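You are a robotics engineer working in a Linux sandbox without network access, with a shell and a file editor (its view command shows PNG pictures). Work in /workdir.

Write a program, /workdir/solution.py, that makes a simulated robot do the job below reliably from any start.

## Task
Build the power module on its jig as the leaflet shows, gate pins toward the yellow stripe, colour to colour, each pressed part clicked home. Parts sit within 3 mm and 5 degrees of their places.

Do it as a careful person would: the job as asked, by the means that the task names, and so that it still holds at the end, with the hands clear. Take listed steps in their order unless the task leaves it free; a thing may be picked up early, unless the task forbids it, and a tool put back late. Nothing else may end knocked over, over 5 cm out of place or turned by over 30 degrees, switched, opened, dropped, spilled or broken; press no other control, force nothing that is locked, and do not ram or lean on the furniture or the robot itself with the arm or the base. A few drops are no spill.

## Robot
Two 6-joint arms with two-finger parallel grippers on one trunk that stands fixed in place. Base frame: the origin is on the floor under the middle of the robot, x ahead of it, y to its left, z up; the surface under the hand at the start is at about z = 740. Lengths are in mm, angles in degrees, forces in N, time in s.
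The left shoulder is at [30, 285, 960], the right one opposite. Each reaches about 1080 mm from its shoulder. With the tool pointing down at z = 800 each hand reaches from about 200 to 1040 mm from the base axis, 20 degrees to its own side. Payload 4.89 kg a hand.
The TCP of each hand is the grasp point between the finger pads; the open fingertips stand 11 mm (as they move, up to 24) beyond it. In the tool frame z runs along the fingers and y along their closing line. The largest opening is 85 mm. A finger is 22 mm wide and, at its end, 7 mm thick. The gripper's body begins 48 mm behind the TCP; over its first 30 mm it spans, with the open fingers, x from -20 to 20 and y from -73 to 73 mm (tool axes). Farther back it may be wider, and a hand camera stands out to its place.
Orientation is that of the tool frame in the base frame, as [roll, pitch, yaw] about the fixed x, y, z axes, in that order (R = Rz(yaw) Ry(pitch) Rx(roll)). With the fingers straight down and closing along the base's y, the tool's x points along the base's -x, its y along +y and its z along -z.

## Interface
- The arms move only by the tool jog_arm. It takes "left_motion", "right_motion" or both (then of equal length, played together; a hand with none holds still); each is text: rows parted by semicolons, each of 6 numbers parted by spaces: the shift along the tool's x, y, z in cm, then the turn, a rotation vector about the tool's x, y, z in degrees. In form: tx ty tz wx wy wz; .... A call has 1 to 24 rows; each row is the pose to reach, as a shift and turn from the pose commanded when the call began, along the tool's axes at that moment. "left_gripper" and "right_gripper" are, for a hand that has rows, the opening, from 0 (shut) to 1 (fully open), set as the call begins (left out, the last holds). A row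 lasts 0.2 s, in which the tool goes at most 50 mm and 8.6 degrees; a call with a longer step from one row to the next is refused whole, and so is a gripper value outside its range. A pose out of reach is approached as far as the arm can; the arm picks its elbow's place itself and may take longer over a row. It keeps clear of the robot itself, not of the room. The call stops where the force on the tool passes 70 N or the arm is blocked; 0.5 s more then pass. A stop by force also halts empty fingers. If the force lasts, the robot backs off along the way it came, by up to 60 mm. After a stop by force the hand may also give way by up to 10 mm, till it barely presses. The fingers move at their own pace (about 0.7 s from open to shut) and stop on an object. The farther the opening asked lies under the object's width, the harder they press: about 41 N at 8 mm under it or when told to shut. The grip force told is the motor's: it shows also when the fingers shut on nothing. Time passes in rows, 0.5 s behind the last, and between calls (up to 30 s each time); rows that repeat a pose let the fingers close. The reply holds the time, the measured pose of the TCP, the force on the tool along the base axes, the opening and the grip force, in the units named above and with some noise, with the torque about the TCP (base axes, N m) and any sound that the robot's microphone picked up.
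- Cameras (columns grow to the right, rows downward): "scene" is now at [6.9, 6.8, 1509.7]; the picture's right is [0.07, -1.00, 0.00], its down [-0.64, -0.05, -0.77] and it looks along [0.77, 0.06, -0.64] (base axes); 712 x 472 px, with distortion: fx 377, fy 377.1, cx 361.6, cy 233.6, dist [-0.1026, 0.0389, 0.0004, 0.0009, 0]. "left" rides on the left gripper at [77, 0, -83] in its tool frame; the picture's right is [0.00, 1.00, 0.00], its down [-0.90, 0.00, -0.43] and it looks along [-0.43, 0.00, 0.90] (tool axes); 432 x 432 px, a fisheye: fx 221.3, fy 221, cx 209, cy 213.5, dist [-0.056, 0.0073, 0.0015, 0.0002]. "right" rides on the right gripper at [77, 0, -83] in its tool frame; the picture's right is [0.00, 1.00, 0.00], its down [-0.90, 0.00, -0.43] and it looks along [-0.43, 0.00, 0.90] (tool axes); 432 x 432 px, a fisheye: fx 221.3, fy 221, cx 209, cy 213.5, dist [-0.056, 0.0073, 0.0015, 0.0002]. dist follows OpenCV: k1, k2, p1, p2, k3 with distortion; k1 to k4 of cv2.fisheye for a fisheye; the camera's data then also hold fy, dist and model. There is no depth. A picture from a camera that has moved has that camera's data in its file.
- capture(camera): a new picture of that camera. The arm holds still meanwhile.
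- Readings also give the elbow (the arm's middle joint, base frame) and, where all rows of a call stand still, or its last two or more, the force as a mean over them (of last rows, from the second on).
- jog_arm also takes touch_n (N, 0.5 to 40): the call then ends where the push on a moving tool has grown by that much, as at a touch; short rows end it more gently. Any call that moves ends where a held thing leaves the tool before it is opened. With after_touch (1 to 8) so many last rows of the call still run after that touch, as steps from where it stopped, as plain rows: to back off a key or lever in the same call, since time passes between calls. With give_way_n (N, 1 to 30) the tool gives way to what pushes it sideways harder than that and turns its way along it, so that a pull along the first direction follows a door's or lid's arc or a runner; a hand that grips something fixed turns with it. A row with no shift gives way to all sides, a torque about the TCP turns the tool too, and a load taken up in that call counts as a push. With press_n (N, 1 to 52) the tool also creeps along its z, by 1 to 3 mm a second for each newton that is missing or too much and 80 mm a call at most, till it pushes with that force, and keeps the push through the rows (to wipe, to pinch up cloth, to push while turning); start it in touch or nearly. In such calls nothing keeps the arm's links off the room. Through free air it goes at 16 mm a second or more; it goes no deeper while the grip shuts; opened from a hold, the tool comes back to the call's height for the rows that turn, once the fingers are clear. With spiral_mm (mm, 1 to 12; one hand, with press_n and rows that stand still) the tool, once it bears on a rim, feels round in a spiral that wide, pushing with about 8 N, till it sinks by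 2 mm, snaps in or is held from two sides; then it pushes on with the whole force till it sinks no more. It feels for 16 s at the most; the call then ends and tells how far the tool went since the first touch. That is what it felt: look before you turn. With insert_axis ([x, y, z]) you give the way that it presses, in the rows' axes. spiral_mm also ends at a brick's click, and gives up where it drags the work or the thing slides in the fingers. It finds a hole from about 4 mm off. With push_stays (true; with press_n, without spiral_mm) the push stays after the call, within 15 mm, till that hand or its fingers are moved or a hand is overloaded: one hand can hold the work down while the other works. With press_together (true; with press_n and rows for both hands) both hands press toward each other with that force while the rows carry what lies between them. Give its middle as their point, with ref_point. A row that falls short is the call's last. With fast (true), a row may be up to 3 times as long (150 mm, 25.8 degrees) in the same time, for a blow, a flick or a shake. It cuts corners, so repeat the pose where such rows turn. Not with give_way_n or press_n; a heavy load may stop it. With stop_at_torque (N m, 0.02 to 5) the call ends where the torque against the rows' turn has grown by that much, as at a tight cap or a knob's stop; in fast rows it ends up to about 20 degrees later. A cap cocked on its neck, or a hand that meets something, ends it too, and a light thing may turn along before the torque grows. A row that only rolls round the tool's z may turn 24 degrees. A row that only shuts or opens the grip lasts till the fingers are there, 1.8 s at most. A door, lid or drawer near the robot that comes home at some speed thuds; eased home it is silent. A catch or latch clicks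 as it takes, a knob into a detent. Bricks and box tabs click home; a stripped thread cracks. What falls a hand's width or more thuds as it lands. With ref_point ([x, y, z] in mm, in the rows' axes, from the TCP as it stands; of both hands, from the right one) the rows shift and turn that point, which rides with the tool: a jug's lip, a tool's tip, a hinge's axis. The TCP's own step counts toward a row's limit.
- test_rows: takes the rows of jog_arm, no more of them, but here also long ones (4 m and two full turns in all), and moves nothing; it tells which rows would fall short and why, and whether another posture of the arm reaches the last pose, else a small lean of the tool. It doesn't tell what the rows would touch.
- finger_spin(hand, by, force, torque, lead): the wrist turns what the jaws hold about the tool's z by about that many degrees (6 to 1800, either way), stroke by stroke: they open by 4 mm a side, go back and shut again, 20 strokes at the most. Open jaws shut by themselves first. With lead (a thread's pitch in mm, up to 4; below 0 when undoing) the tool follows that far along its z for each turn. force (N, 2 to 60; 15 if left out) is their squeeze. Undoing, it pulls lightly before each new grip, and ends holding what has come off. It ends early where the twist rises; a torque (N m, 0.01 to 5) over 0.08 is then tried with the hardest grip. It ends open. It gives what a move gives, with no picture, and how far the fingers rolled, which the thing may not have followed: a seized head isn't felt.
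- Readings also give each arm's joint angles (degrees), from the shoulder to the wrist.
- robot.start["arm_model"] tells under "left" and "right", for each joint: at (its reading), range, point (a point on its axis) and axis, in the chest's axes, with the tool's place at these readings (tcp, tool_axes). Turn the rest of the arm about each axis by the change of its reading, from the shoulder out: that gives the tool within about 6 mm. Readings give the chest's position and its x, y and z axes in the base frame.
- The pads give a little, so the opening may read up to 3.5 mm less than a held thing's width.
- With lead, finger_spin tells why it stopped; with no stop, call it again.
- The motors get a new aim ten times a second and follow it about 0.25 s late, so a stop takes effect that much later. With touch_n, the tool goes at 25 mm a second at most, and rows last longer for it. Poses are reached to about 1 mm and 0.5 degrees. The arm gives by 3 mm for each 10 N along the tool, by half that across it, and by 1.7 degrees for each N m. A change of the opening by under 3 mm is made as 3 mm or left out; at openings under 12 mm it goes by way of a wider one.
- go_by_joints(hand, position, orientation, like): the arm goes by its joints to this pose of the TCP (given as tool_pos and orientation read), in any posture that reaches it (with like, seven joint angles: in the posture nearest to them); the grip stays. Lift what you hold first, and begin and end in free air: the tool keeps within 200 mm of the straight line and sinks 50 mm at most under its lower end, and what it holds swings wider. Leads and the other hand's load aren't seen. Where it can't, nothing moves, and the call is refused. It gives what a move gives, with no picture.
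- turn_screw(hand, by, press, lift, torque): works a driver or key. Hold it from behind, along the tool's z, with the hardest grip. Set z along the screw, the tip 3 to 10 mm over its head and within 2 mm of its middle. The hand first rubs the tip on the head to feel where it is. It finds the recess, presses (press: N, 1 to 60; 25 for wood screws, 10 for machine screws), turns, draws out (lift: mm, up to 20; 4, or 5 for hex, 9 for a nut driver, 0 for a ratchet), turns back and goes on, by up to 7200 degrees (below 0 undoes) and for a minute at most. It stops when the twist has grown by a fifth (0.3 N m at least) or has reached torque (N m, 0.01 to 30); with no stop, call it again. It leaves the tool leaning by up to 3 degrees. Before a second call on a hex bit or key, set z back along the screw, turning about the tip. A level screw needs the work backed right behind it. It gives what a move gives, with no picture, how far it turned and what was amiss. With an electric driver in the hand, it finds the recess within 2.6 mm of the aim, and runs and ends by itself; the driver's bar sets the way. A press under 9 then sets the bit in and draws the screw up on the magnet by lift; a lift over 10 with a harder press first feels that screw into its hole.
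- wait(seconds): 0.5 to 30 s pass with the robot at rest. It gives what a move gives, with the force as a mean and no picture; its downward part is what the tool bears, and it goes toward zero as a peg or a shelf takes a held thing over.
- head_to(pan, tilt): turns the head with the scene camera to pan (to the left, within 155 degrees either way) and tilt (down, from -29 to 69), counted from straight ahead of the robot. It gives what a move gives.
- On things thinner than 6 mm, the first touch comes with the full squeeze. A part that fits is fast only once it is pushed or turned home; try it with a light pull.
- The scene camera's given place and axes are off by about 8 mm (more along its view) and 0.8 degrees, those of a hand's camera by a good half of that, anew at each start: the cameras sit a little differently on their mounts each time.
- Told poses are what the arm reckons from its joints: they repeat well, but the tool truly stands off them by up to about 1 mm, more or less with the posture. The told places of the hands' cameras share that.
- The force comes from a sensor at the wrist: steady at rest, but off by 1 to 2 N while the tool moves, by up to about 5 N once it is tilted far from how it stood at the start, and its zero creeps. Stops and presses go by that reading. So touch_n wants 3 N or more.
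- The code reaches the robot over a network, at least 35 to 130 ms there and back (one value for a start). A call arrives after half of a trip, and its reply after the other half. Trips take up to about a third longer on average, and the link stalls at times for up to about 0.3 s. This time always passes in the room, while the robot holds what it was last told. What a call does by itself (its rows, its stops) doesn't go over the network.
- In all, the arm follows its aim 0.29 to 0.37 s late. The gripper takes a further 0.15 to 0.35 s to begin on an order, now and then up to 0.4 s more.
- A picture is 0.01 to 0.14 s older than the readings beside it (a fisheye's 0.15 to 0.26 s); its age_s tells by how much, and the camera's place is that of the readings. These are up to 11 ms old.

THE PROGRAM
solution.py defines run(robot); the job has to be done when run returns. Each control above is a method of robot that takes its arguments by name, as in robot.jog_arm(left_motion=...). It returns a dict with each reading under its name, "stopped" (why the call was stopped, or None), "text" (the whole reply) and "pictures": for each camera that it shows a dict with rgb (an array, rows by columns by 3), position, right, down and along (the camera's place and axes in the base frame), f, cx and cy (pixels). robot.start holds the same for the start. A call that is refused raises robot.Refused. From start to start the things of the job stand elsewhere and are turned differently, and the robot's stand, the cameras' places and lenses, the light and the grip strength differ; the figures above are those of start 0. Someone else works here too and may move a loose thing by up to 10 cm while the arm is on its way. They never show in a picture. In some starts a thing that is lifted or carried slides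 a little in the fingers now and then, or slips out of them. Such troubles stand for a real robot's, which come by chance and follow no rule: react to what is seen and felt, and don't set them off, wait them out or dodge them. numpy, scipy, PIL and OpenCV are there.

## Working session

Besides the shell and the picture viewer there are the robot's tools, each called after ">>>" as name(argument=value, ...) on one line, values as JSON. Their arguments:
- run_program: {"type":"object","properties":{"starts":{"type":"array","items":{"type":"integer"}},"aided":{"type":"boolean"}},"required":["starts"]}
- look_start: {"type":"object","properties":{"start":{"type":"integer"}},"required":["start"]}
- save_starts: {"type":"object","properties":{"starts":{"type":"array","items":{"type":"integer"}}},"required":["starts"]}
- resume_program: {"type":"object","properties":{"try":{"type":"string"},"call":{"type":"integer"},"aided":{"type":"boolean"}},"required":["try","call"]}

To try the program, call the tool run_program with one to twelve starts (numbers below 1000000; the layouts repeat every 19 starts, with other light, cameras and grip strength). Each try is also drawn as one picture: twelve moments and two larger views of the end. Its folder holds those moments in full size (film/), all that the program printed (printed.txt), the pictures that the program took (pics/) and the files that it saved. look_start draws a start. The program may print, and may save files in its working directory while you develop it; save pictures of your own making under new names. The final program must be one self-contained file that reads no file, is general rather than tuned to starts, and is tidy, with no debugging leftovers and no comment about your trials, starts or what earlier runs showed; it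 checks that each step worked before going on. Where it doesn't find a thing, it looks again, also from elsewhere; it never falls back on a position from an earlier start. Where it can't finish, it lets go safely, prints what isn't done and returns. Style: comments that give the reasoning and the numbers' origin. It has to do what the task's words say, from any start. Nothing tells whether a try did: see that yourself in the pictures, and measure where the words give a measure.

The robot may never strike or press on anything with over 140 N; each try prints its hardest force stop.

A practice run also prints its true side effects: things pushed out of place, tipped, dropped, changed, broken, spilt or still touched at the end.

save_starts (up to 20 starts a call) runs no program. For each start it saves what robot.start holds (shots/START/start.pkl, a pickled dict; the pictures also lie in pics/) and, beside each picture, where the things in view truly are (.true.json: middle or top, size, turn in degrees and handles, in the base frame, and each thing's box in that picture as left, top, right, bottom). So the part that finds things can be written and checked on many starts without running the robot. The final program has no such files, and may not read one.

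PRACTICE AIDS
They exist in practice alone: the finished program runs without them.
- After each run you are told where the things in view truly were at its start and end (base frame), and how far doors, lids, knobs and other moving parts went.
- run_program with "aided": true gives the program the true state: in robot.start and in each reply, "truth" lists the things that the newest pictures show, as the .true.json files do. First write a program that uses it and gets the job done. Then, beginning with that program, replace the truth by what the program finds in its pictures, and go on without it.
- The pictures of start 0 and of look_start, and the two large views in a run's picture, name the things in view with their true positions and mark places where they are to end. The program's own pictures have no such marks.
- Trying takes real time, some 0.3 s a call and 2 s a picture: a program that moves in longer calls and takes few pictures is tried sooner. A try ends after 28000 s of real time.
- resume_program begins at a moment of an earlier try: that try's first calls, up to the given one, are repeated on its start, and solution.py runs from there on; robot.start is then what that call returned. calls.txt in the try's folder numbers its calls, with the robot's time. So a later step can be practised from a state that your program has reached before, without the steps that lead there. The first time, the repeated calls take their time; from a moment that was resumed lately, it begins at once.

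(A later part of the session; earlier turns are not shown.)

View /tmp/a.png

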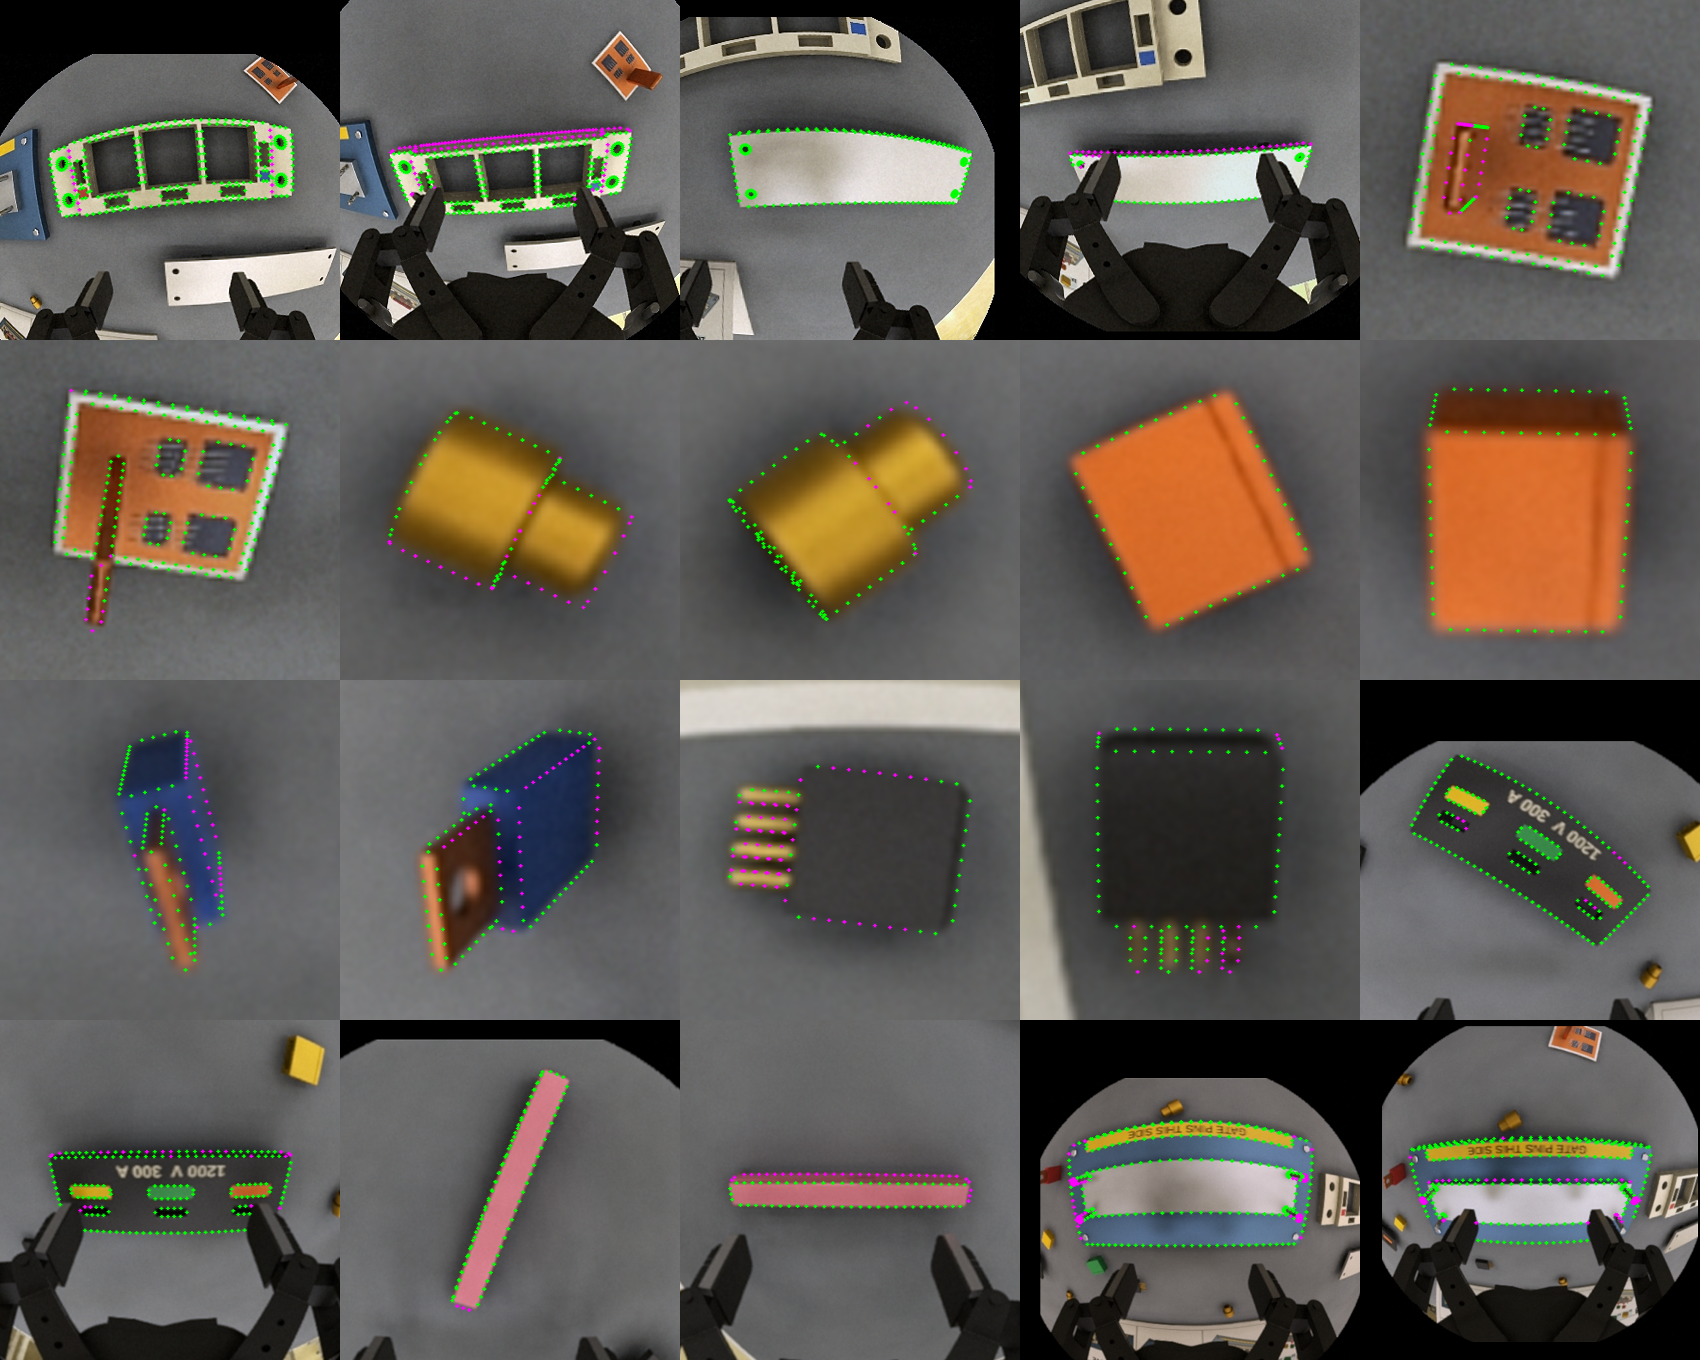

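```bash
cd /workdir; ls; wc -l src/*.py dev/*.py; cat src/a_head.py
```

```text
dev
pics
runs
shots
solution.py
src
start0
   81 src/a_head.py
  185 src/b_parts.py
  332 src/c_vision.py
   50 dev/arm0.py
   25 dev/ba.py
   60 dev/base.py
   28 dev/ex1.py
   28 dev/ex2.py
   23 dev/ex3.py
   25 dev/ex4.py
   24 dev/kin.py
   27 dev/lib.py
   16 dev/meas.py
   16 dev/tools.py
  920 total
"""Build the power module on its jig.

The hand cameras are calibrated on the jig and on their own fingertips.  Every part is found by matching a
small solid model to the pictures.  A part that lies on its side, or that the inserting hand cannot take
as it is, is first set down upright on a free spot of the bench.  Each part is then looked at in the hand,
put in under force control, pressed till it clicks, and checked in a picture.

Lengths are in mm, angles in degrees, forces in N.  A pose is a 4 x 4 matrix.
"""
import functools
import itertools
import math

import cv2
import numpy as np
from scipy.optimize import least_squares
from scipy.spatial.transform import Rotation

BENCH_Z = 740.0                 # height of the bench top, from the robot's data
X, Y, Z = np.eye(3)


class Setback(Exception):
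    """A step did not go as planned; the caller looks again and plans anew."""


# ---------------------------------------------------------------------------------------------- poses

def unit(v):
    return v / np.maximum(np.linalg.norm(v, axis=-1, keepdims=True), 1e-12)


def pose(rotation=np.eye(3), position=(0, 0, 0)):
    result = np.eye(4)
    result[:3, :3], result[:3, 3] = rotation, position
    return result


def shift(x, y, z):
    return pose(position=(x, y, z))


def turn(axis, degrees=1.0):
    """The pose that turns about `axis` by its length times `degrees`."""
    return pose(cv2.Rodrigues(np.radians(degrees) * np.asarray(axis, float))[0])


def inverse(T):
    return pose(T[:3, :3].T, -T[:3, :3].T @ T[:3, 3])


def apply(T, points):
    return points @ T[:3, :3].T + T[:3, 3]


def rotation_vector(T):
    return Rotation.from_matrix(T[:3, :3]).as_rotvec(degrees=True)


def angle_between(A, B):
    return math.degrees(math.acos(np.clip((np.sum(A[:3, :3] * B[:3, :3]) - 1) / 2, -1, 1)))


def distance(A, B):
    return float(np.linalg.norm(A[:3, 3] - B[:3, 3]))


def nudged(T, change, pivot):
    """T shifted by change[:3] and turned by the rotation vector change[3:] about the point `pivot`."""
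    return shift(*(pivot + change[:3])) @ turn(change[3:]) @ shift(*-pivot) @ T


def raised(T, height):
    return shift(0, 0, height) @ T


def lean_of(T):
    """Angle between the vertical and the z line of a pose."""
    return math.degrees(math.acos(min(1.0, abs(T[2, 2]))))
```

```bash
cd /workdir; cat src/b_parts.py
```

```text
# ---------------------------------------------------------------------------------------------- parts

# Colours as multiples of the bench's grey in the same picture, which cancels the light and the colour cast.
COLOURS = {name: np.array(rgb, np.float32) for name, rgb in {
    'bench': (1.0, 1.0, 1.0), 'black': (.55, .54, .55), 'hole': (.25, .25, .24), 'well': (.62, .60, .50),
    'cream': (1.95, 1.92, 1.62), 'silver': (1.85, 1.85, 1.85), 'jig': (.76, 1.07, 1.42),
    'yellow': (2.05, 1.70, .45), 'brass': (1.70, 1.30, .40), 'copper': (1.85, 1.02, .52),
    'orange': (2.10, 1.10, .45), 'green': (.58, 1.35, .68), 'red': (1.55, .45, .45), 'blue': (.48, .80, 1.65),
    'pink': (2.05, 1.27, 1.40), 'pad': (.55, .52, .48), 'finger': (.27, .26, .24), 'rust': (.95, .48, .22),
}.items()}


class Solid:
    """A convex prism along z.  A `mark` is only seen (a hole, a label); anything else is also in the way."""

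    def __init__(self, outline, z0, z1, colour, mark=False):
        outline = np.array(outline, float)
        count = len(outline)
        self.colour, self.mark = colour, mark
        self.corners = np.array([(*xy, z) for z in (z0, z1) for xy in outline])
        sides = unit(np.cross(np.roll(self.corners[:count], -1, 0) - self.corners[:count], Z))
        self.normals = np.vstack([sides, Z, -Z])
        self.offsets = np.r_[np.sum(sides * self.corners[:count], 1), z1, -z0]
        self.low, self.high = self.corners.min(0), self.corners.max(0)
        self.edges = []             # (one end, other end, normals of the two faces, seen only as an outline)
        for i in range(count):
            j = (i + 1) % count
            self.edges.append((self.corners[count + i], self.corners[count + j], sides[i], Z, False))
            if z1 - z0 > 0.5:
                self.edges.append((self.corners[i], self.corners[j], sides[i], -Z, False))
                self.edges.append((self.corners[j], self.corners[count + j], sides[i], sides[j], count > 4))


def box(x, y, width, depth, z0, z1, colour, mark=False):
    return Solid([(x + i * width / 2, y + j * depth / 2) for i, j in ((-1, -1), (1, -1), (1, 1), (-1, 1))],
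                 z0, z1, colour, mark)


def rod(x, y, diameter, z0, z1, colour, mark=False):
    angles = np.radians(np.arange(0, 360, 22.5))
    return Solid(np.c_[x + diameter / 2 * np.cos(angles), y + diameter / 2 * np.sin(angles)], z0, z1, colour, mark)


def patch(x, y, width, depth, z, colour):
    return box(x, y, width, depth, z - 0.05, z + 0.05, colour, mark=True)


def spot(x, y, diameter, z, colour):
    return rod(x, y, diameter, z - 0.05, z + 0.05, colour, mark=True)


class Shape:
    """A set of solids, with points along their edges for fitting it to pictures."""

    def __init__(self, solids, spacing=2.5):
        self.solids = solids
        self.corners = np.vstack([s.corners for s in solids])
        self.low, self.high = self.corners.min(0).round(1), self.corners.max(0).round(1)
        self.middle = (self.low + self.high) / 2
        self.radius = float(np.linalg.norm(self.high - self.middle))
        rows = []
        for solid in solids:
            for a, b, normal_1, normal_2, outline in solid.edges:
                count = max(1, round(np.linalg.norm(b - a) / spacing))
                rows += [(a + (b - a) * (i + 1) / (count + 1), unit(b - a), normal_1, normal_2, outline)
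                         for i in range(count)]
        self.points, self.tangents, self.normals_1, self.normals_2, self.outline = map(np.array, zip(*rows))


class Grip:
    """Two opposite faces: `axis` (0 or 1) is the closing line, `low` and `high` are corners of the box."""

    def __init__(self, axis, low, high, offsets=(0,)):
        self.axis, self.low, self.high = axis, np.array(low, float), np.array(high, float)
        self.width = self.high[axis] - self.low[axis]
        self.offsets = offsets      # places along the faces that the pads may take


# The ways a part can rest, as the turn from upright.
UPRIGHT, ON_FRONT, ON_END, UPSIDE_DOWN = np.eye(4), turn(X, 90), turn(Y, 90), turn(X, 180)


class Kind(Shape):
    """A kind of part, modelled as it stands in the module: origin under its middle, x along the module."""

    def __init__(self, name, solids, colour, count=1, grips=(), rests=(UPRIGHT,), turns=(0,), risers=(0,),
                 spacing=2.5):
        super().__init__(solids, spacing)
        self.name, self.count, self.grips = name, count, grips
        self.colour = colour        # the colour by which it is spotted
        self.rests = rests          # how it may be found lying
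        self.turns = turns          # turns about its z that leave it the same
        self.risers = risers        # heights above the bench at which it may be found

    def resting(self, rest, x, y, yaw, height=0.0):
        """The pose of the part at rest with its middle over (x, y)."""
        middle = apply(rest, self.middle)
        lowest = min(apply(rest, s.corners)[:, 2].min() for s in self.solids if not s.mark)
        return shift(x, y, BENCH_Z + height) @ turn(Z, yaw) @ shift(-middle[0], -middle[1], -lowest) @ rest


# All sizes below are measured in calibrated close-ups of the parts.
PITCH = 42.2                                                    # between the three bays
BAYS = (-PITCH, 0.0, PITCH)
POSTS = [(x, y) for x in (-88.0, 88.0) for y in (16.0, -16.0)]  # the jig's four pins
BAY_Y, HEADER_Y, TERMINAL_X, LUG_Y, LID_Y = 4.7, -22.9, 68.6, 10.2, 6.2
BED_Z, FRAME_Z, FLANGE_Z, FRAME_TOP, LID_TOP = 18.0, 23.0, 34.0, 41.0, 47.0     # heights over the bench
COVER_COLOURS = ('orange', 'green', 'yellow')                   # the lid's patches from left to right
HALF_TURN, ANY_TURN = (0, 180), tuple(range(0, 360, 15))
SMALL_OFFSETS = (-8, -6, -4, -2, 0, 2, 4, 6, 8)

JIG = Kind('jig', [box(0, 0, 242, 110, 0, 10, 'jig'), box(0, 0, 194, 42, 10, BED_Z, 'silver'),
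                   patch(0, -48.1, 190, 12, 10.2, 'yellow')]
           + [rod(x, y, 5, BED_Z, 40, 'well') for x, y in POSTS], 'jig', spacing=8)
BASEPLATE = Kind('baseplate', [box(0, 0, 194, 52, 0, 5, 'silver')] + [spot(x, y, 6, 5, 'hole') for x, y in POSTS],
                 'silver', grips=[Grip(1, (-97, -26, 0), (97, 26, 5), (0, -10, 10, -20, 20))],
                 turns=HALF_TURN, risers=(12, 0), spacing=6)
FRAME = Kind('frame', [box(0, 0, 150, 59, 0, 18, 'cream'), box(0, 0, 201, 59, 0, 11, 'cream')]
             + [patch(x, BAY_Y, 39, 43, 18, 'well') for x in BAYS]
             + [patch(x, HEADER_Y, 18.8, 7.8, 18, 'well') for x in BAYS]
             + [patch(x, BAY_Y, 8.8, 18.8, 18, 'well') for x in (-TERMINAL_X, TERMINAL_X)]
             + [patch(-TERMINAL_X, -11.8, 9, 8, 18, 'red'), patch(TERMINAL_X, -11.8, 9, 8, 18, 'blue')]
             + [spot(x, y, 10.6, 11, 'hole') for x, y in POSTS],
             'cream', grips=[Grip(1, (-75, -29.5, 0), (75, 29.5, 18), (0, -20, 20))], spacing=6)
BUSHING = Kind('bushing', [rod(0, 0, 9.8, 0, 8, 'brass'), rod(0, 0, 13.8, 8, 18, 'brass'), spot(0, 0, 6, 18, 'hole')],
               'brass', count=4, grips=[Grip(0, (-6.9, -2, 8), (6.9, 2, 18), SMALL_OFFSETS)],
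               rests=(ON_FRONT, UPRIGHT, UPSIDE_DOWN), turns=ANY_TURN, spacing=1.5)
SUBSTRATE = Kind('substrate', [box(0, 0, 38, 42, 0, 1.5, 'silver'), patch(0, 0, 34.6, 38.6, 1.6, 'copper'),
                               box(0, LUG_Y, 14, 2.5, 1.5, 37, 'copper')]
                 + [patch(x, y, w, d, 1.8, 'black') for x in (-8.5, 8.5) for y, w, d in ((-11, 10, 10), (0, 8, 5))],
                 'copper', count=3, grips=[Grip(1, (-7, LUG_Y - 1.25, 12), (7, LUG_Y + 1.25, 37), SMALL_OFFSETS)],
                 spacing=3)
TERMINALS = [Kind(colour + ' terminal', [box(0, 0, 8, 18, 0, 24, colour), box(0, 0, 2, 14, 24, 38, 'copper')],
                  colour, grips=[Grip(1, (-4, -9, 0), (4, 9, 24), SMALL_OFFSETS),
                                 Grip(0, (-4, -9, 0), (4, 9, 24), SMALL_OFFSETS)],
                  rests=(UPRIGHT, ON_END, ON_FRONT), turns=HALF_TURN, spacing=2)
             for colour in ('red', 'blue')]
HEADER = Kind('header', [box(0, 0, 18, 7, 0, 19, 'black')]
              + [box(x, 0, 1.6, 1.6, 19, 26, 'brass') for x in (-5.0, -1.67, 1.67, 5.0)],
              'black', count=3, grips=[Grip(0, (-9, -3.5, 0), (9, 3.5, 19), SMALL_OFFSETS),
                                       Grip(1, (-9, -3.5, 0), (9, 3.5, 19), SMALL_OFFSETS)],
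              rests=(ON_FRONT, UPRIGHT, ON_END), turns=HALF_TURN, spacing=2)
LID = Kind('lid', [box(0, 0, 125.4, 47, 0, 6, 'black')]
           + [patch(x, 8.7, 16.8, 5.4, 6, 'hole') for x in BAYS]
           + [patch(x, -3.9, 22.4, 7.5, 6, colour) for x, colour in zip(BAYS, COVER_COLOURS)],
           'black', grips=[Grip(1, (-62, -23.5, 0), (62, 23.5, 6), (-PITCH / 2, PITCH / 2))], risers=(12, 0),
           spacing=4)
COVERS = [Kind(colour + ' cover', [box(0, 0, 22, 11, 0, 19, colour)], colour,
               grips=[Grip(1, (-11, -5.5, 0), (11, 5.5, 19), SMALL_OFFSETS),
                      Grip(0, (-11, -5.5, 0), (11, 5.5, 19), SMALL_OFFSETS)],
               rests=(ON_FRONT, UPRIGHT, ON_END), turns=HALF_TURN, spacing=2)
          for colour in COVER_COLOURS]
BAR = Kind('shorting bar', [box(0, 0, 109, 11, 0, 10, 'pink')], 'pink',
           grips=[Grip(1, (-54, -5.5, 0), (54, 5.5, 10), (0, -PITCH / 2, PITCH / 2))], turns=HALF_TURN, spacing=4)
KINDS = [BASEPLATE, FRAME, BUSHING, SUBSTRATE, *TERMINALS, HEADER, LID, *COVERS, BAR]


class Body:
    """A shape somewhere in the room."""

    def __init__(self, shape, T):
        self.shape, self.T = shape, T

    @property
    def middle(self):
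        return apply(self.T, self.shape.middle)


def fingertip(opening):
    """How far the fingertips stand beyond the TCP: each swings on a 57 mm link, from 11 (open) to 24.2."""
    return 24.2 - 57.15 + math.sqrt(57.15 ** 2 - (opening / 2 - 6) ** 2)


@functools.lru_cache(maxsize=None)
def hand_shapes(opening):
    """What a hand's camera sees of its own hand: the two pads, and generous boxes that hide the rest."""
    tip, half = fingertip(opening), opening / 2
    pads, rest = [], [box(0, 0, 50, 180, -90, -44, None)]
    for side in (-1, 1):
        pads.append(box(0, side * (half + 3.2), 22, 6.4, tip - 38, tip - 3.7, 'finger'))
        rest.append(box(0, side * (half + 10.5), 24, 8, tip - 38, tip - 10, None))
        rest.append(box(0, side * (half + 17), 42, 42, -60, tip - 32, None))
    return Shape(pads), Shape(rest, spacing=100)
```

```bash
cd /workdir; cat src/c_vision.py
```

```text
# ---------------------------------------------------------------------------------------------- seeing

PIXEL_GRID = np.stack(np.meshgrid(np.linspace(0.04, 0.96, 30), np.linspace(0.04, 0.96, 30)), -1).reshape(-1, 2)
MISFIT = 4.0                    # a colour that is two tolerances off counts as simply different


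def told_pose(picture):
    u, _, vt = np.linalg.svd(np.array([picture['right'], picture['down'], picture['along']], float).T)
    return pose(u @ vt, picture['position'])


def trace(origin, rays, bodies):
    """Cast rays into the models: the distance to the first hit and the colour there (nan: not known)."""
    depth = np.full(len(rays), np.inf)
    colour = np.ones((len(rays), 3), np.float32)
    for body in bodies:
        start, local = apply(inverse(body.T), origin), rays @ body.T[:3, :3]
        for solid in body.shape.solids:
            to_middle = (solid.low + solid.high) / 2 - start
            size = np.sum((solid.high - solid.low) ** 2) / 4
            near = np.flatnonzero((local @ to_middle) ** 2 >= to_middle @ to_middle - size)
            if not len(near):
                continue
            slope = local[near] @ solid.normals.T
            with np.errstate(divide='ignore', invalid='ignore'):
                reach = (solid.offsets - solid.normals @ start) / slope
            entering = np.where(slope < 0, reach, -np.inf)
            enter, leave = entering.max(1), np.where(slope >= 0, reach, np.inf).min(1)
            hit = (enter < leave) & (enter > 0) & (enter < depth[near])
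            depth[near[hit]] = enter[hit]
            if solid.colour is None:
                colour[near[hit]] = np.nan
            else:                   # the light comes from above: an upright face is about half as bright
                up = np.clip(solid.normals @ body.T[2, :3], 0, 1)[entering[hit].argmax(1)]
                colour[near[hit]] = COLOURS[solid.colour] * (0.5 + 0.5 * up[:, None])
    return depth, colour


class View:
    """One picture with the pose of its camera, and the hand in front of it."""

    def __init__(self, picture, T, tool=None, opening=0.0):
        self.T, self.tool, self.opening = T, tool, opening
        self.image = picture['rgb'].astype(np.float32)
        self.size = np.array(self.image.shape[1::-1])
        self.focal = np.array([picture['f'], picture['fy']])
        self.centre = np.array([picture['cx'], picture['cy']])
        self.lens, self.fisheye = np.array(picture['dist'], float), picture['model'] == 'fisheye'

    @property
    def eye(self):
        return self.T[:3, 3]

    @property
    def hand(self):
        return [] if self.tool is None else [Body(s, self.tool) for s in hand_shapes(round(self.opening * 5) / 5)]

    def project(self, points, T=None):
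        T = self.T if T is None else T
        q, k = (points - T[:3, 3]) @ T[:3, :3], self.lens
        if self.fisheye:
            radius = np.maximum(np.hypot(q[..., 0], q[..., 1]), 1e-9)
            angle = np.arctan2(radius, q[..., 2])
            scale = angle * np.polyval([k[3], k[2], k[1], k[0], 1], angle ** 2) / radius
            return q[..., :2] * scale[..., None] * self.focal + self.centre
        a, b = q[..., 0] / q[..., 2], q[..., 1] / q[..., 2]
        r2 = a * a + b * b
        scale = np.polyval([k[4], k[1], k[0], 1], r2)
        return np.stack([a * scale + 2 * k[2] * a * b + k[3] * (r2 + 2 * a * a),
                         b * scale + 2 * k[3] * a * b + k[2] * (r2 + 2 * b * b)], -1) * self.focal + self.centre

    def rays(self, pixels):
        matrix = np.array([[self.focal[0], 0, self.centre[0]], [0, self.focal[1], self.centre[1]], [0, 0, 1]])
        undistort = cv2.fisheye.undistortPoints if self.fisheye else cv2.undistortPoints
        flat = undistort(np.ascontiguousarray(pixels, float).reshape(-1, 1, 2), matrix, self.lens).reshape(-1, 2)
        return unit(np.c_[flat, np.ones(len(flat))]) @ self.T[:3, :3].T

    def shows(self, pixels, margin=3):
        """Whether pixels lie in the picture; a fisheye is black beyond 220 pixels from its middle."""
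        inside = np.all((pixels > margin) & (pixels < self.size - 1 - margin), -1)
        return inside & (np.linalg.norm(pixels - self.centre, axis=-1) < 220 - margin) if self.fisheye else inside

    def sample(self, pixels):
        pixels = pixels.astype(np.float32)
        return cv2.remap(self.image, pixels[..., 0], pixels[..., 1], cv2.INTER_CUBIC)

    def balance(self, bodies, area):
        """Scale the colours so that the bench, as seen inside `area` beside the known things, is (1, 1, 1)."""
        pixels = PIXEL_GRID * self.size
        pixels = pixels[self.shows(pixels)]
        rays = self.rays(pixels)
        points = self.eye + rays * ((BENCH_Z - self.eye[2]) / np.minimum(rays[:, 2:], -1e-6))
        bare = np.isinf(trace(self.eye, rays, self.hand + bodies)[0])
        inside = bare & np.all((points[:, :2] > area[0]) & (points[:, :2] < area[1]), 1)
        colours = self.sample(pixels[None, inside if inside.sum() > 10 else bare])[0]
        self.image /= np.maximum(np.median(colours, 0), 1)
        return self


# Fine fit: the picture is compared with the ray-traced model on short lines across the model's edges.

STEP = 0.5                      # pixels between the samples of such a line
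LINE = np.arange(-6, 6.1, STEP)
BLUR = cv2.getGaussianKernel(9, 0.9 / STEP).T       # the cameras blur by about 0.9 pixels


def slopes(profiles):
    smooth = cv2.filter2D(profiles, -1, BLUR, borderType=cv2.BORDER_REPLICATE)
    return np.gradient(smooth, axis=1)


def peak(scores):
    """Index of each row's maximum, refined by a parabola and counted from the row's middle."""
    rows, best = np.arange(len(scores)), np.clip(scores.argmax(1), 1, scores.shape[1] - 2)
    left, middle, right = scores[rows, best - 1], scores[rows, best], scores[rows, best + 1]
    fraction = np.clip((left - right) / np.minimum(2 * (left - 2 * middle + right), -1e-9), -1, 1)
    return best, best + fraction - scores.shape[1] // 2


class Edges:
    """Where a picture shows the edges of a body, searched within `reach` pixels of where they should be."""

    def __init__(self, view, body, others, reach):
        shape, R = body.shape, body.T[:3, :3]
        self.view = view
        to_eye = unit(apply(inverse(body.T), view.eye) - shape.points)
        front_1, front_2 = np.sum(shape.normals_1 * to_eye, 1) > 0, np.sum(shape.normals_2 * to_eye, 1) > 0
        points = apply(body.T, shape.points)
        pixels = view.project(points)
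        chosen = np.flatnonzero(np.where(shape.outline, front_1 != front_2, front_1 | front_2)
                                & view.shows(pixels, reach + 4))
        bodies = [body] + [b for b in view.hand if b.shape is not shape] + [b for b in others if b is not body]
        if len(chosen):
            sight = points[chosen] - view.eye
            chosen = chosen[trace(view.eye, unit(sight), bodies)[0] > np.linalg.norm(sight, axis=1) - 0.5]
        self.points, self.pixels, self.across = shape.points[chosen], pixels[chosen], np.zeros((len(chosen), 2))
        self.weights, self.expected = np.zeros(len(chosen)), 0
        if len(chosen):
            along = unit(view.project(points[chosen] + 0.1 * shape.tangents[chosen] @ R.T) - self.pixels)
            self.across = along[:, ::-1] * (-1, 1)
            self.search(along, bodies, reach)

    def search(self, along, bodies, reach):
        view, count = self.view, len(self.pixels)
        lines = self.pixels[:, None] + (LINE[:, None] + np.array([-STEP, STEP])[:, None, None, None] / 4) \
            * self.across[:, None]
        model = trace(view.eye, view.rays(lines), bodies)[1].reshape(2, count, len(LINE), 3).mean(0)
        known = ~np.isnan(model[:, 6:-6]).any((1, 2))
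        model = slopes(cv2.filter2D(np.nan_to_num(model, nan=0.3), -1, BLUR, borderType=cv2.BORDER_REPLICATE))
        window = np.exp(-LINE ** 2 / 8)[:, None]            # heeds the two pixels on either side of the edge
        template = model * window
        strength = np.sqrt(np.sum(template * model, (1, 2)))
        extra = int(reach / STEP) + 1
        wide = np.arange(-len(LINE) // 2 + 1 - extra, len(LINE) // 2 + 1 + extra) * STEP
        lines = self.pixels[:, None] + wide[:, None] * self.across[:, None]
        seen = slopes(sum(view.sample(lines + side * along[:, None]) for side in (-0.8, 0, 0.8)) / 3)

        def correlate(profiles):
            windows = np.lib.stride_tricks.sliding_window_view(profiles, len(LINE), axis=1)
            return windows, np.einsum('nkcl,nlc->nk', windows, template)

        windows, scores = correlate(seen)
        best, offset = peak(scores)
        # The window pulls the peak toward a neighbouring edge; the model matched with itself tells by how much.
        own = peak(correlate(np.pad(model, ((0, 0), (3, 3), (0, 0))))[1])[1]
        rows = np.arange(count)
        energy = np.sqrt(np.sum(windows[rows, best] ** 2 * window.T, (1, 2)))
        likeness = scores[rows, best] / np.maximum(energy * strength, 1e-9)
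        useful = known & (strength > 0.06) & (np.abs(own) < 1)
        found = useful & (likeness > 0.6) & (energy > 0.25 * strength) & (np.abs(offset) < extra - 0.5)
        self.pixels = self.pixels + ((offset - own) * STEP)[:, None] * self.across
        self.weights = found * np.clip(np.minimum(energy, strength) / 0.25, 0, 1) * likeness ** 2
        self.expected = int(useful.sum())

    def errors(self, T, camera=None):
        return np.sum((self.view.project(apply(T, self.points), camera) - self.pixels) * self.across, 1)

    def residuals(self, T, camera=None):
        return (self.errors(T, camera) * self.weights)[self.weights > 0]


def agreement(edge_sets, T):
    """The share of the expected edge points that were found within a pixel of the model."""
    found = sum(np.sum((e.weights > 0) & (np.abs(e.errors(T)) < 1)) for e in edge_sets)
    return found / max(8, sum(e.expected for e in edge_sets))


def solve(residuals, count, reach):
    """Robust least squares from zero; errors beyond a sixth of the search's reach count less and less."""
    return least_squares(residuals, np.zeros(count), loss='cauchy', f_scale=reach / 6, max_nfev=25, xtol=1e-3).x


# How far a fit may stray, as (x, y, z, about x, about y, about z); zero holds that freedom fast.
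FLAT = (5, 5, 0, 0, 0, 10)
LEVEL = (5, 5, 1, 0, 0, 10)
FREE = (5, 5, 5, 10, 10, 10)


def fit(body, views, others, spread, axes=np.eye(3), reaches=(4, 2.5, 1.5)):
    """The pose that lays the body's edges on those in the views, and the share of edges that agree."""
    spread = np.array(spread, float)
    free, first, pivot, change = spread > 0, body.T, body.middle, np.zeros(6)
    others = [b for b in others if b is not body]

    def moved(step):
        total = change.copy()
        total[free] += step
        return nudged(first, np.r_[axes @ total[:3], axes @ total[3:]], pivot)

    for reach in reaches:
        edge_sets = [Edges(view, Body(body.shape, moved(0)), others, reach) for view in views]

        def residuals(step):
            T = moved(step)         # straying by the whole spread weighs like one edge point 0.3 pixels off
            return np.concatenate([e.residuals(T) for e in edge_sets] + [0.3 * (change[free] + step) / spread[free]])

        change[free] += solve(residuals, free.sum(), reach)
    return moved(0), agreement(edge_sets, moved(0))


# Coarse search: the picture is laid flat on the bench and matched with the parts' coloured silhouettes.

def misfit(image, name):
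    """How unlike a colour each pixel is, whatever its shade.  The bench and black differ only by shade."""
    colour = COLOURS[name]
    darkest, brightest = {'bench': (0.72, 1.25), 'black': (0.2, 1.22), 'well': (0.3, 1.3), 'hole': (0.2, 2.2),
                          'cream': (0.68, 1.4), 'silver': (0.72, 1.4)}.get(name, (0.35, 1.35))
    shade = np.clip(image @ colour / (colour @ colour), darkest, brightest)
    length = np.linalg.norm(image, axis=-1)
    tolerance = 0.03 + 0.06 * length if name in ('bench', 'black', 'silver', 'cream') else 0.04 + 0.09 * length
    return np.minimum(np.sum((image - shade[..., None] * colour) ** 2, -1) / tolerance ** 2, MISFIT)


class Flat:
    """Part of a view, projected on the bench.  Columns run along the base's x, rows along its y."""

    def __init__(self, view, low, high, step, hiding=()):
        self.view, self.low, self.step = view, np.array(low, float), step
        x, y = np.meshgrid(np.arange(low[0], high[0], step), np.arange(low[1], high[1], step))
        self.points = np.stack([x, y, np.full_like(x, BENCH_Z)], -1).astype(float)
        pixels = view.project(self.points)
        self.valid = view.shows(pixels).astype(np.uint8)
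        rays = unit(self.points[::3, ::3] - view.eye)
        hidden = np.isfinite(trace(view.eye, rays.reshape(-1, 3), view.hand)[0]).reshape(rays.shape[:2])
        self.valid[cv2.dilate(cv2.resize(hidden.astype(np.uint8), x.shape[::-1]), np.ones((5, 5))) > 0] = 0
        for body in hiding:
            self.hide(body)
        self.image = self.evened(view.sample(pixels))
        self.misfit = functools.lru_cache(maxsize=None)(lambda name: misfit(self.image, name))

    def evened(self, image):
        """The image without the soft shadows and the sheen, which spread over 20 mm and more."""
        light = image.mean(-1)
        grey = (self.valid > 0) & (np.ptp(image, axis=-1) < 0.15 * light) & (light > 0.7) & (light < 1.35)
        small = cv2.resize(np.dstack([image, np.ones_like(light)]) * grey[..., None], None, fx=0.25, fy=0.25,
                           interpolation=cv2.INTER_AREA)
        small = cv2.GaussianBlur(small, (0, 0), 20 / self.step / 4) + 0.005
        return image / cv2.resize(small[..., :3] / small[..., 3:], light.shape[::-1])

    def cells(self, points):
        """Where points in the room fall in this image, as (column, row)."""
        eye = self.view.eye
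        scale = (eye[2] - BENCH_Z) / np.maximum(eye[2] - points[..., 2:], 1)
        return (eye[:2] + (points[..., :2] - eye[:2]) * scale - self.low) / self.step

    def paint(self, image, body, value_of, corner=(0, 0)):
        """Fill the outline of each of the body's solids, the highest last."""
        placed = [(apply(body.T, solid.corners), solid) for solid in body.shape.solids]
        for corners, solid in sorted(placed, key=lambda item: item[0][:, 2].max() + item[1].mark):
            if not solid.mark or body.T[2, 2] > 0.5:
                cells = self.cells(corners) - corner
                middle = cells.mean(0)          # the fill takes in its border: draw it in by 0.4 cells
                cells -= 0.4 * unit(cells - middle)
                cv2.fillConvexPoly(image, cv2.convexHull(np.round(cells * 16).astype(np.int32)), value_of(solid),
                                   shift=4)

    def silhouette(self, body, grown=0.0):
        mask = np.zeros_like(self.valid)
        self.paint(mask, body, lambda solid: 1)
        return cv2.dilate(mask, np.ones((2 * round(grown / self.step) + 1,) * 2)) > 0

    def hide(self, body):
        self.valid[self.silhouette(body, 1.5)] = 0

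    def gain(self, name):
        """From -1 where the bench shows to +1 where this colour does; 0 where neither or nothing is seen."""
        return ((self.misfit('bench') - self.misfit(name)) * self.valid / MISFIT).astype(np.float32)

    def seeds(self, kind):
        """Middles of the patches that have the kind's colour and could be as large as it."""
        sizes = np.sort(kind.high - kind.low)
        mask = (self.gain(kind.colour) > 0.3).astype(np.uint8)
        mask = cv2.morphologyEx(mask, cv2.MORPH_CLOSE, np.ones((3, 3)))
        _, _, stats, middles = cv2.connectedComponentsWithStats(mask)
        return [self.low + middle * self.step for area, middle in zip(stats[1:, 4] * self.step ** 2, middles[1:])
                if 0.12 * sizes[0] * sizes[1] + 0.06 * sizes[1] * sizes[2] < area < 6 * sizes[1] * sizes[2]]

    def match(self, kind, seed, rests=None, slack=None):
        """The best resting poses of a kind near a seed: a list of (explained mm2, share explained, pose)."""
        names = sorted({solid.colour for solid in kind.solids})
        half = int((1.45 * kind.radius + 6) / self.step) + 2
        slack = int((0.35 * kind.radius + 3 if slack is None else slack) / self.step) + 1
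        middle = np.round((seed - self.low) / self.step).astype(int)
        maps = [cv2.getRectSubPix(np.pad(self.gain(name), 1), (2 * (half + slack) + 1,) * 2, tuple(middle + 1.0))
                for name in names]
        ring_map = -np.maximum(maps[names.index(kind.colour)], 0)       # its colour must not go on around it
        eye, results = self.view.eye, []
        for rest, height in itertools.product(rests or kind.rests, kind.risers):
            shrink = 1 - (apply(kind.resting(rest, 0, 0, 0, height), kind.middle)[2] - BENCH_Z) / (eye[2] - BENCH_Z)
            place = eye[:2] + (self.low + middle * self.step - eye[:2]) * shrink

            def tried(yaw):
                T = kind.resting(rest, *place, yaw, height)
                labels = np.zeros((2 * half + 1,) * 2, np.uint8)
                self.paint(labels, Body(kind, T), lambda solid: names.index(solid.colour) + 1, middle - half)
                ring = (cv2.dilate(labels, np.ones((5, 5))) > 0) & (labels == 0)
                score = sum(cv2.matchTemplate(gain, mask.astype(np.float32), cv2.TM_CCORR) for gain, mask in
                            [(ring_map, ring)] + [(gain, labels == i + 1) for i, gain in enumerate(maps)])
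                _, best, _, cell = cv2.minMaxLoc(score)
                T = shift(*(np.array(cell) - slack) * self.step * shrink, 0) @ T
                return best * self.step ** 2, best / max(1, np.count_nonzero(labels)), T, yaw

            span = 360 if abs(rest[2, 2]) < 0.5 else (kind.turns + (360,))[1]
            coarse = 15 if kind.radius < 40 else 7.5
            best = max(map(tried, np.arange(0, span, coarse)), key=lambda r: r[0])
            yaws = [best[3] + d for d in (0, -coarse / 3, coarse / 3)]
            results.append(max(map(tried, yaws), key=lambda r: r[0])[:3])
            if span == 360:         # the ends of a part may differ little: keep the reversed pose as a rival
                results.append(max((tried(yaw + 180) for yaw in yaws), key=lambda r: r[0])[:3])
        return sorted(results, key=lambda r: -r[0])
```

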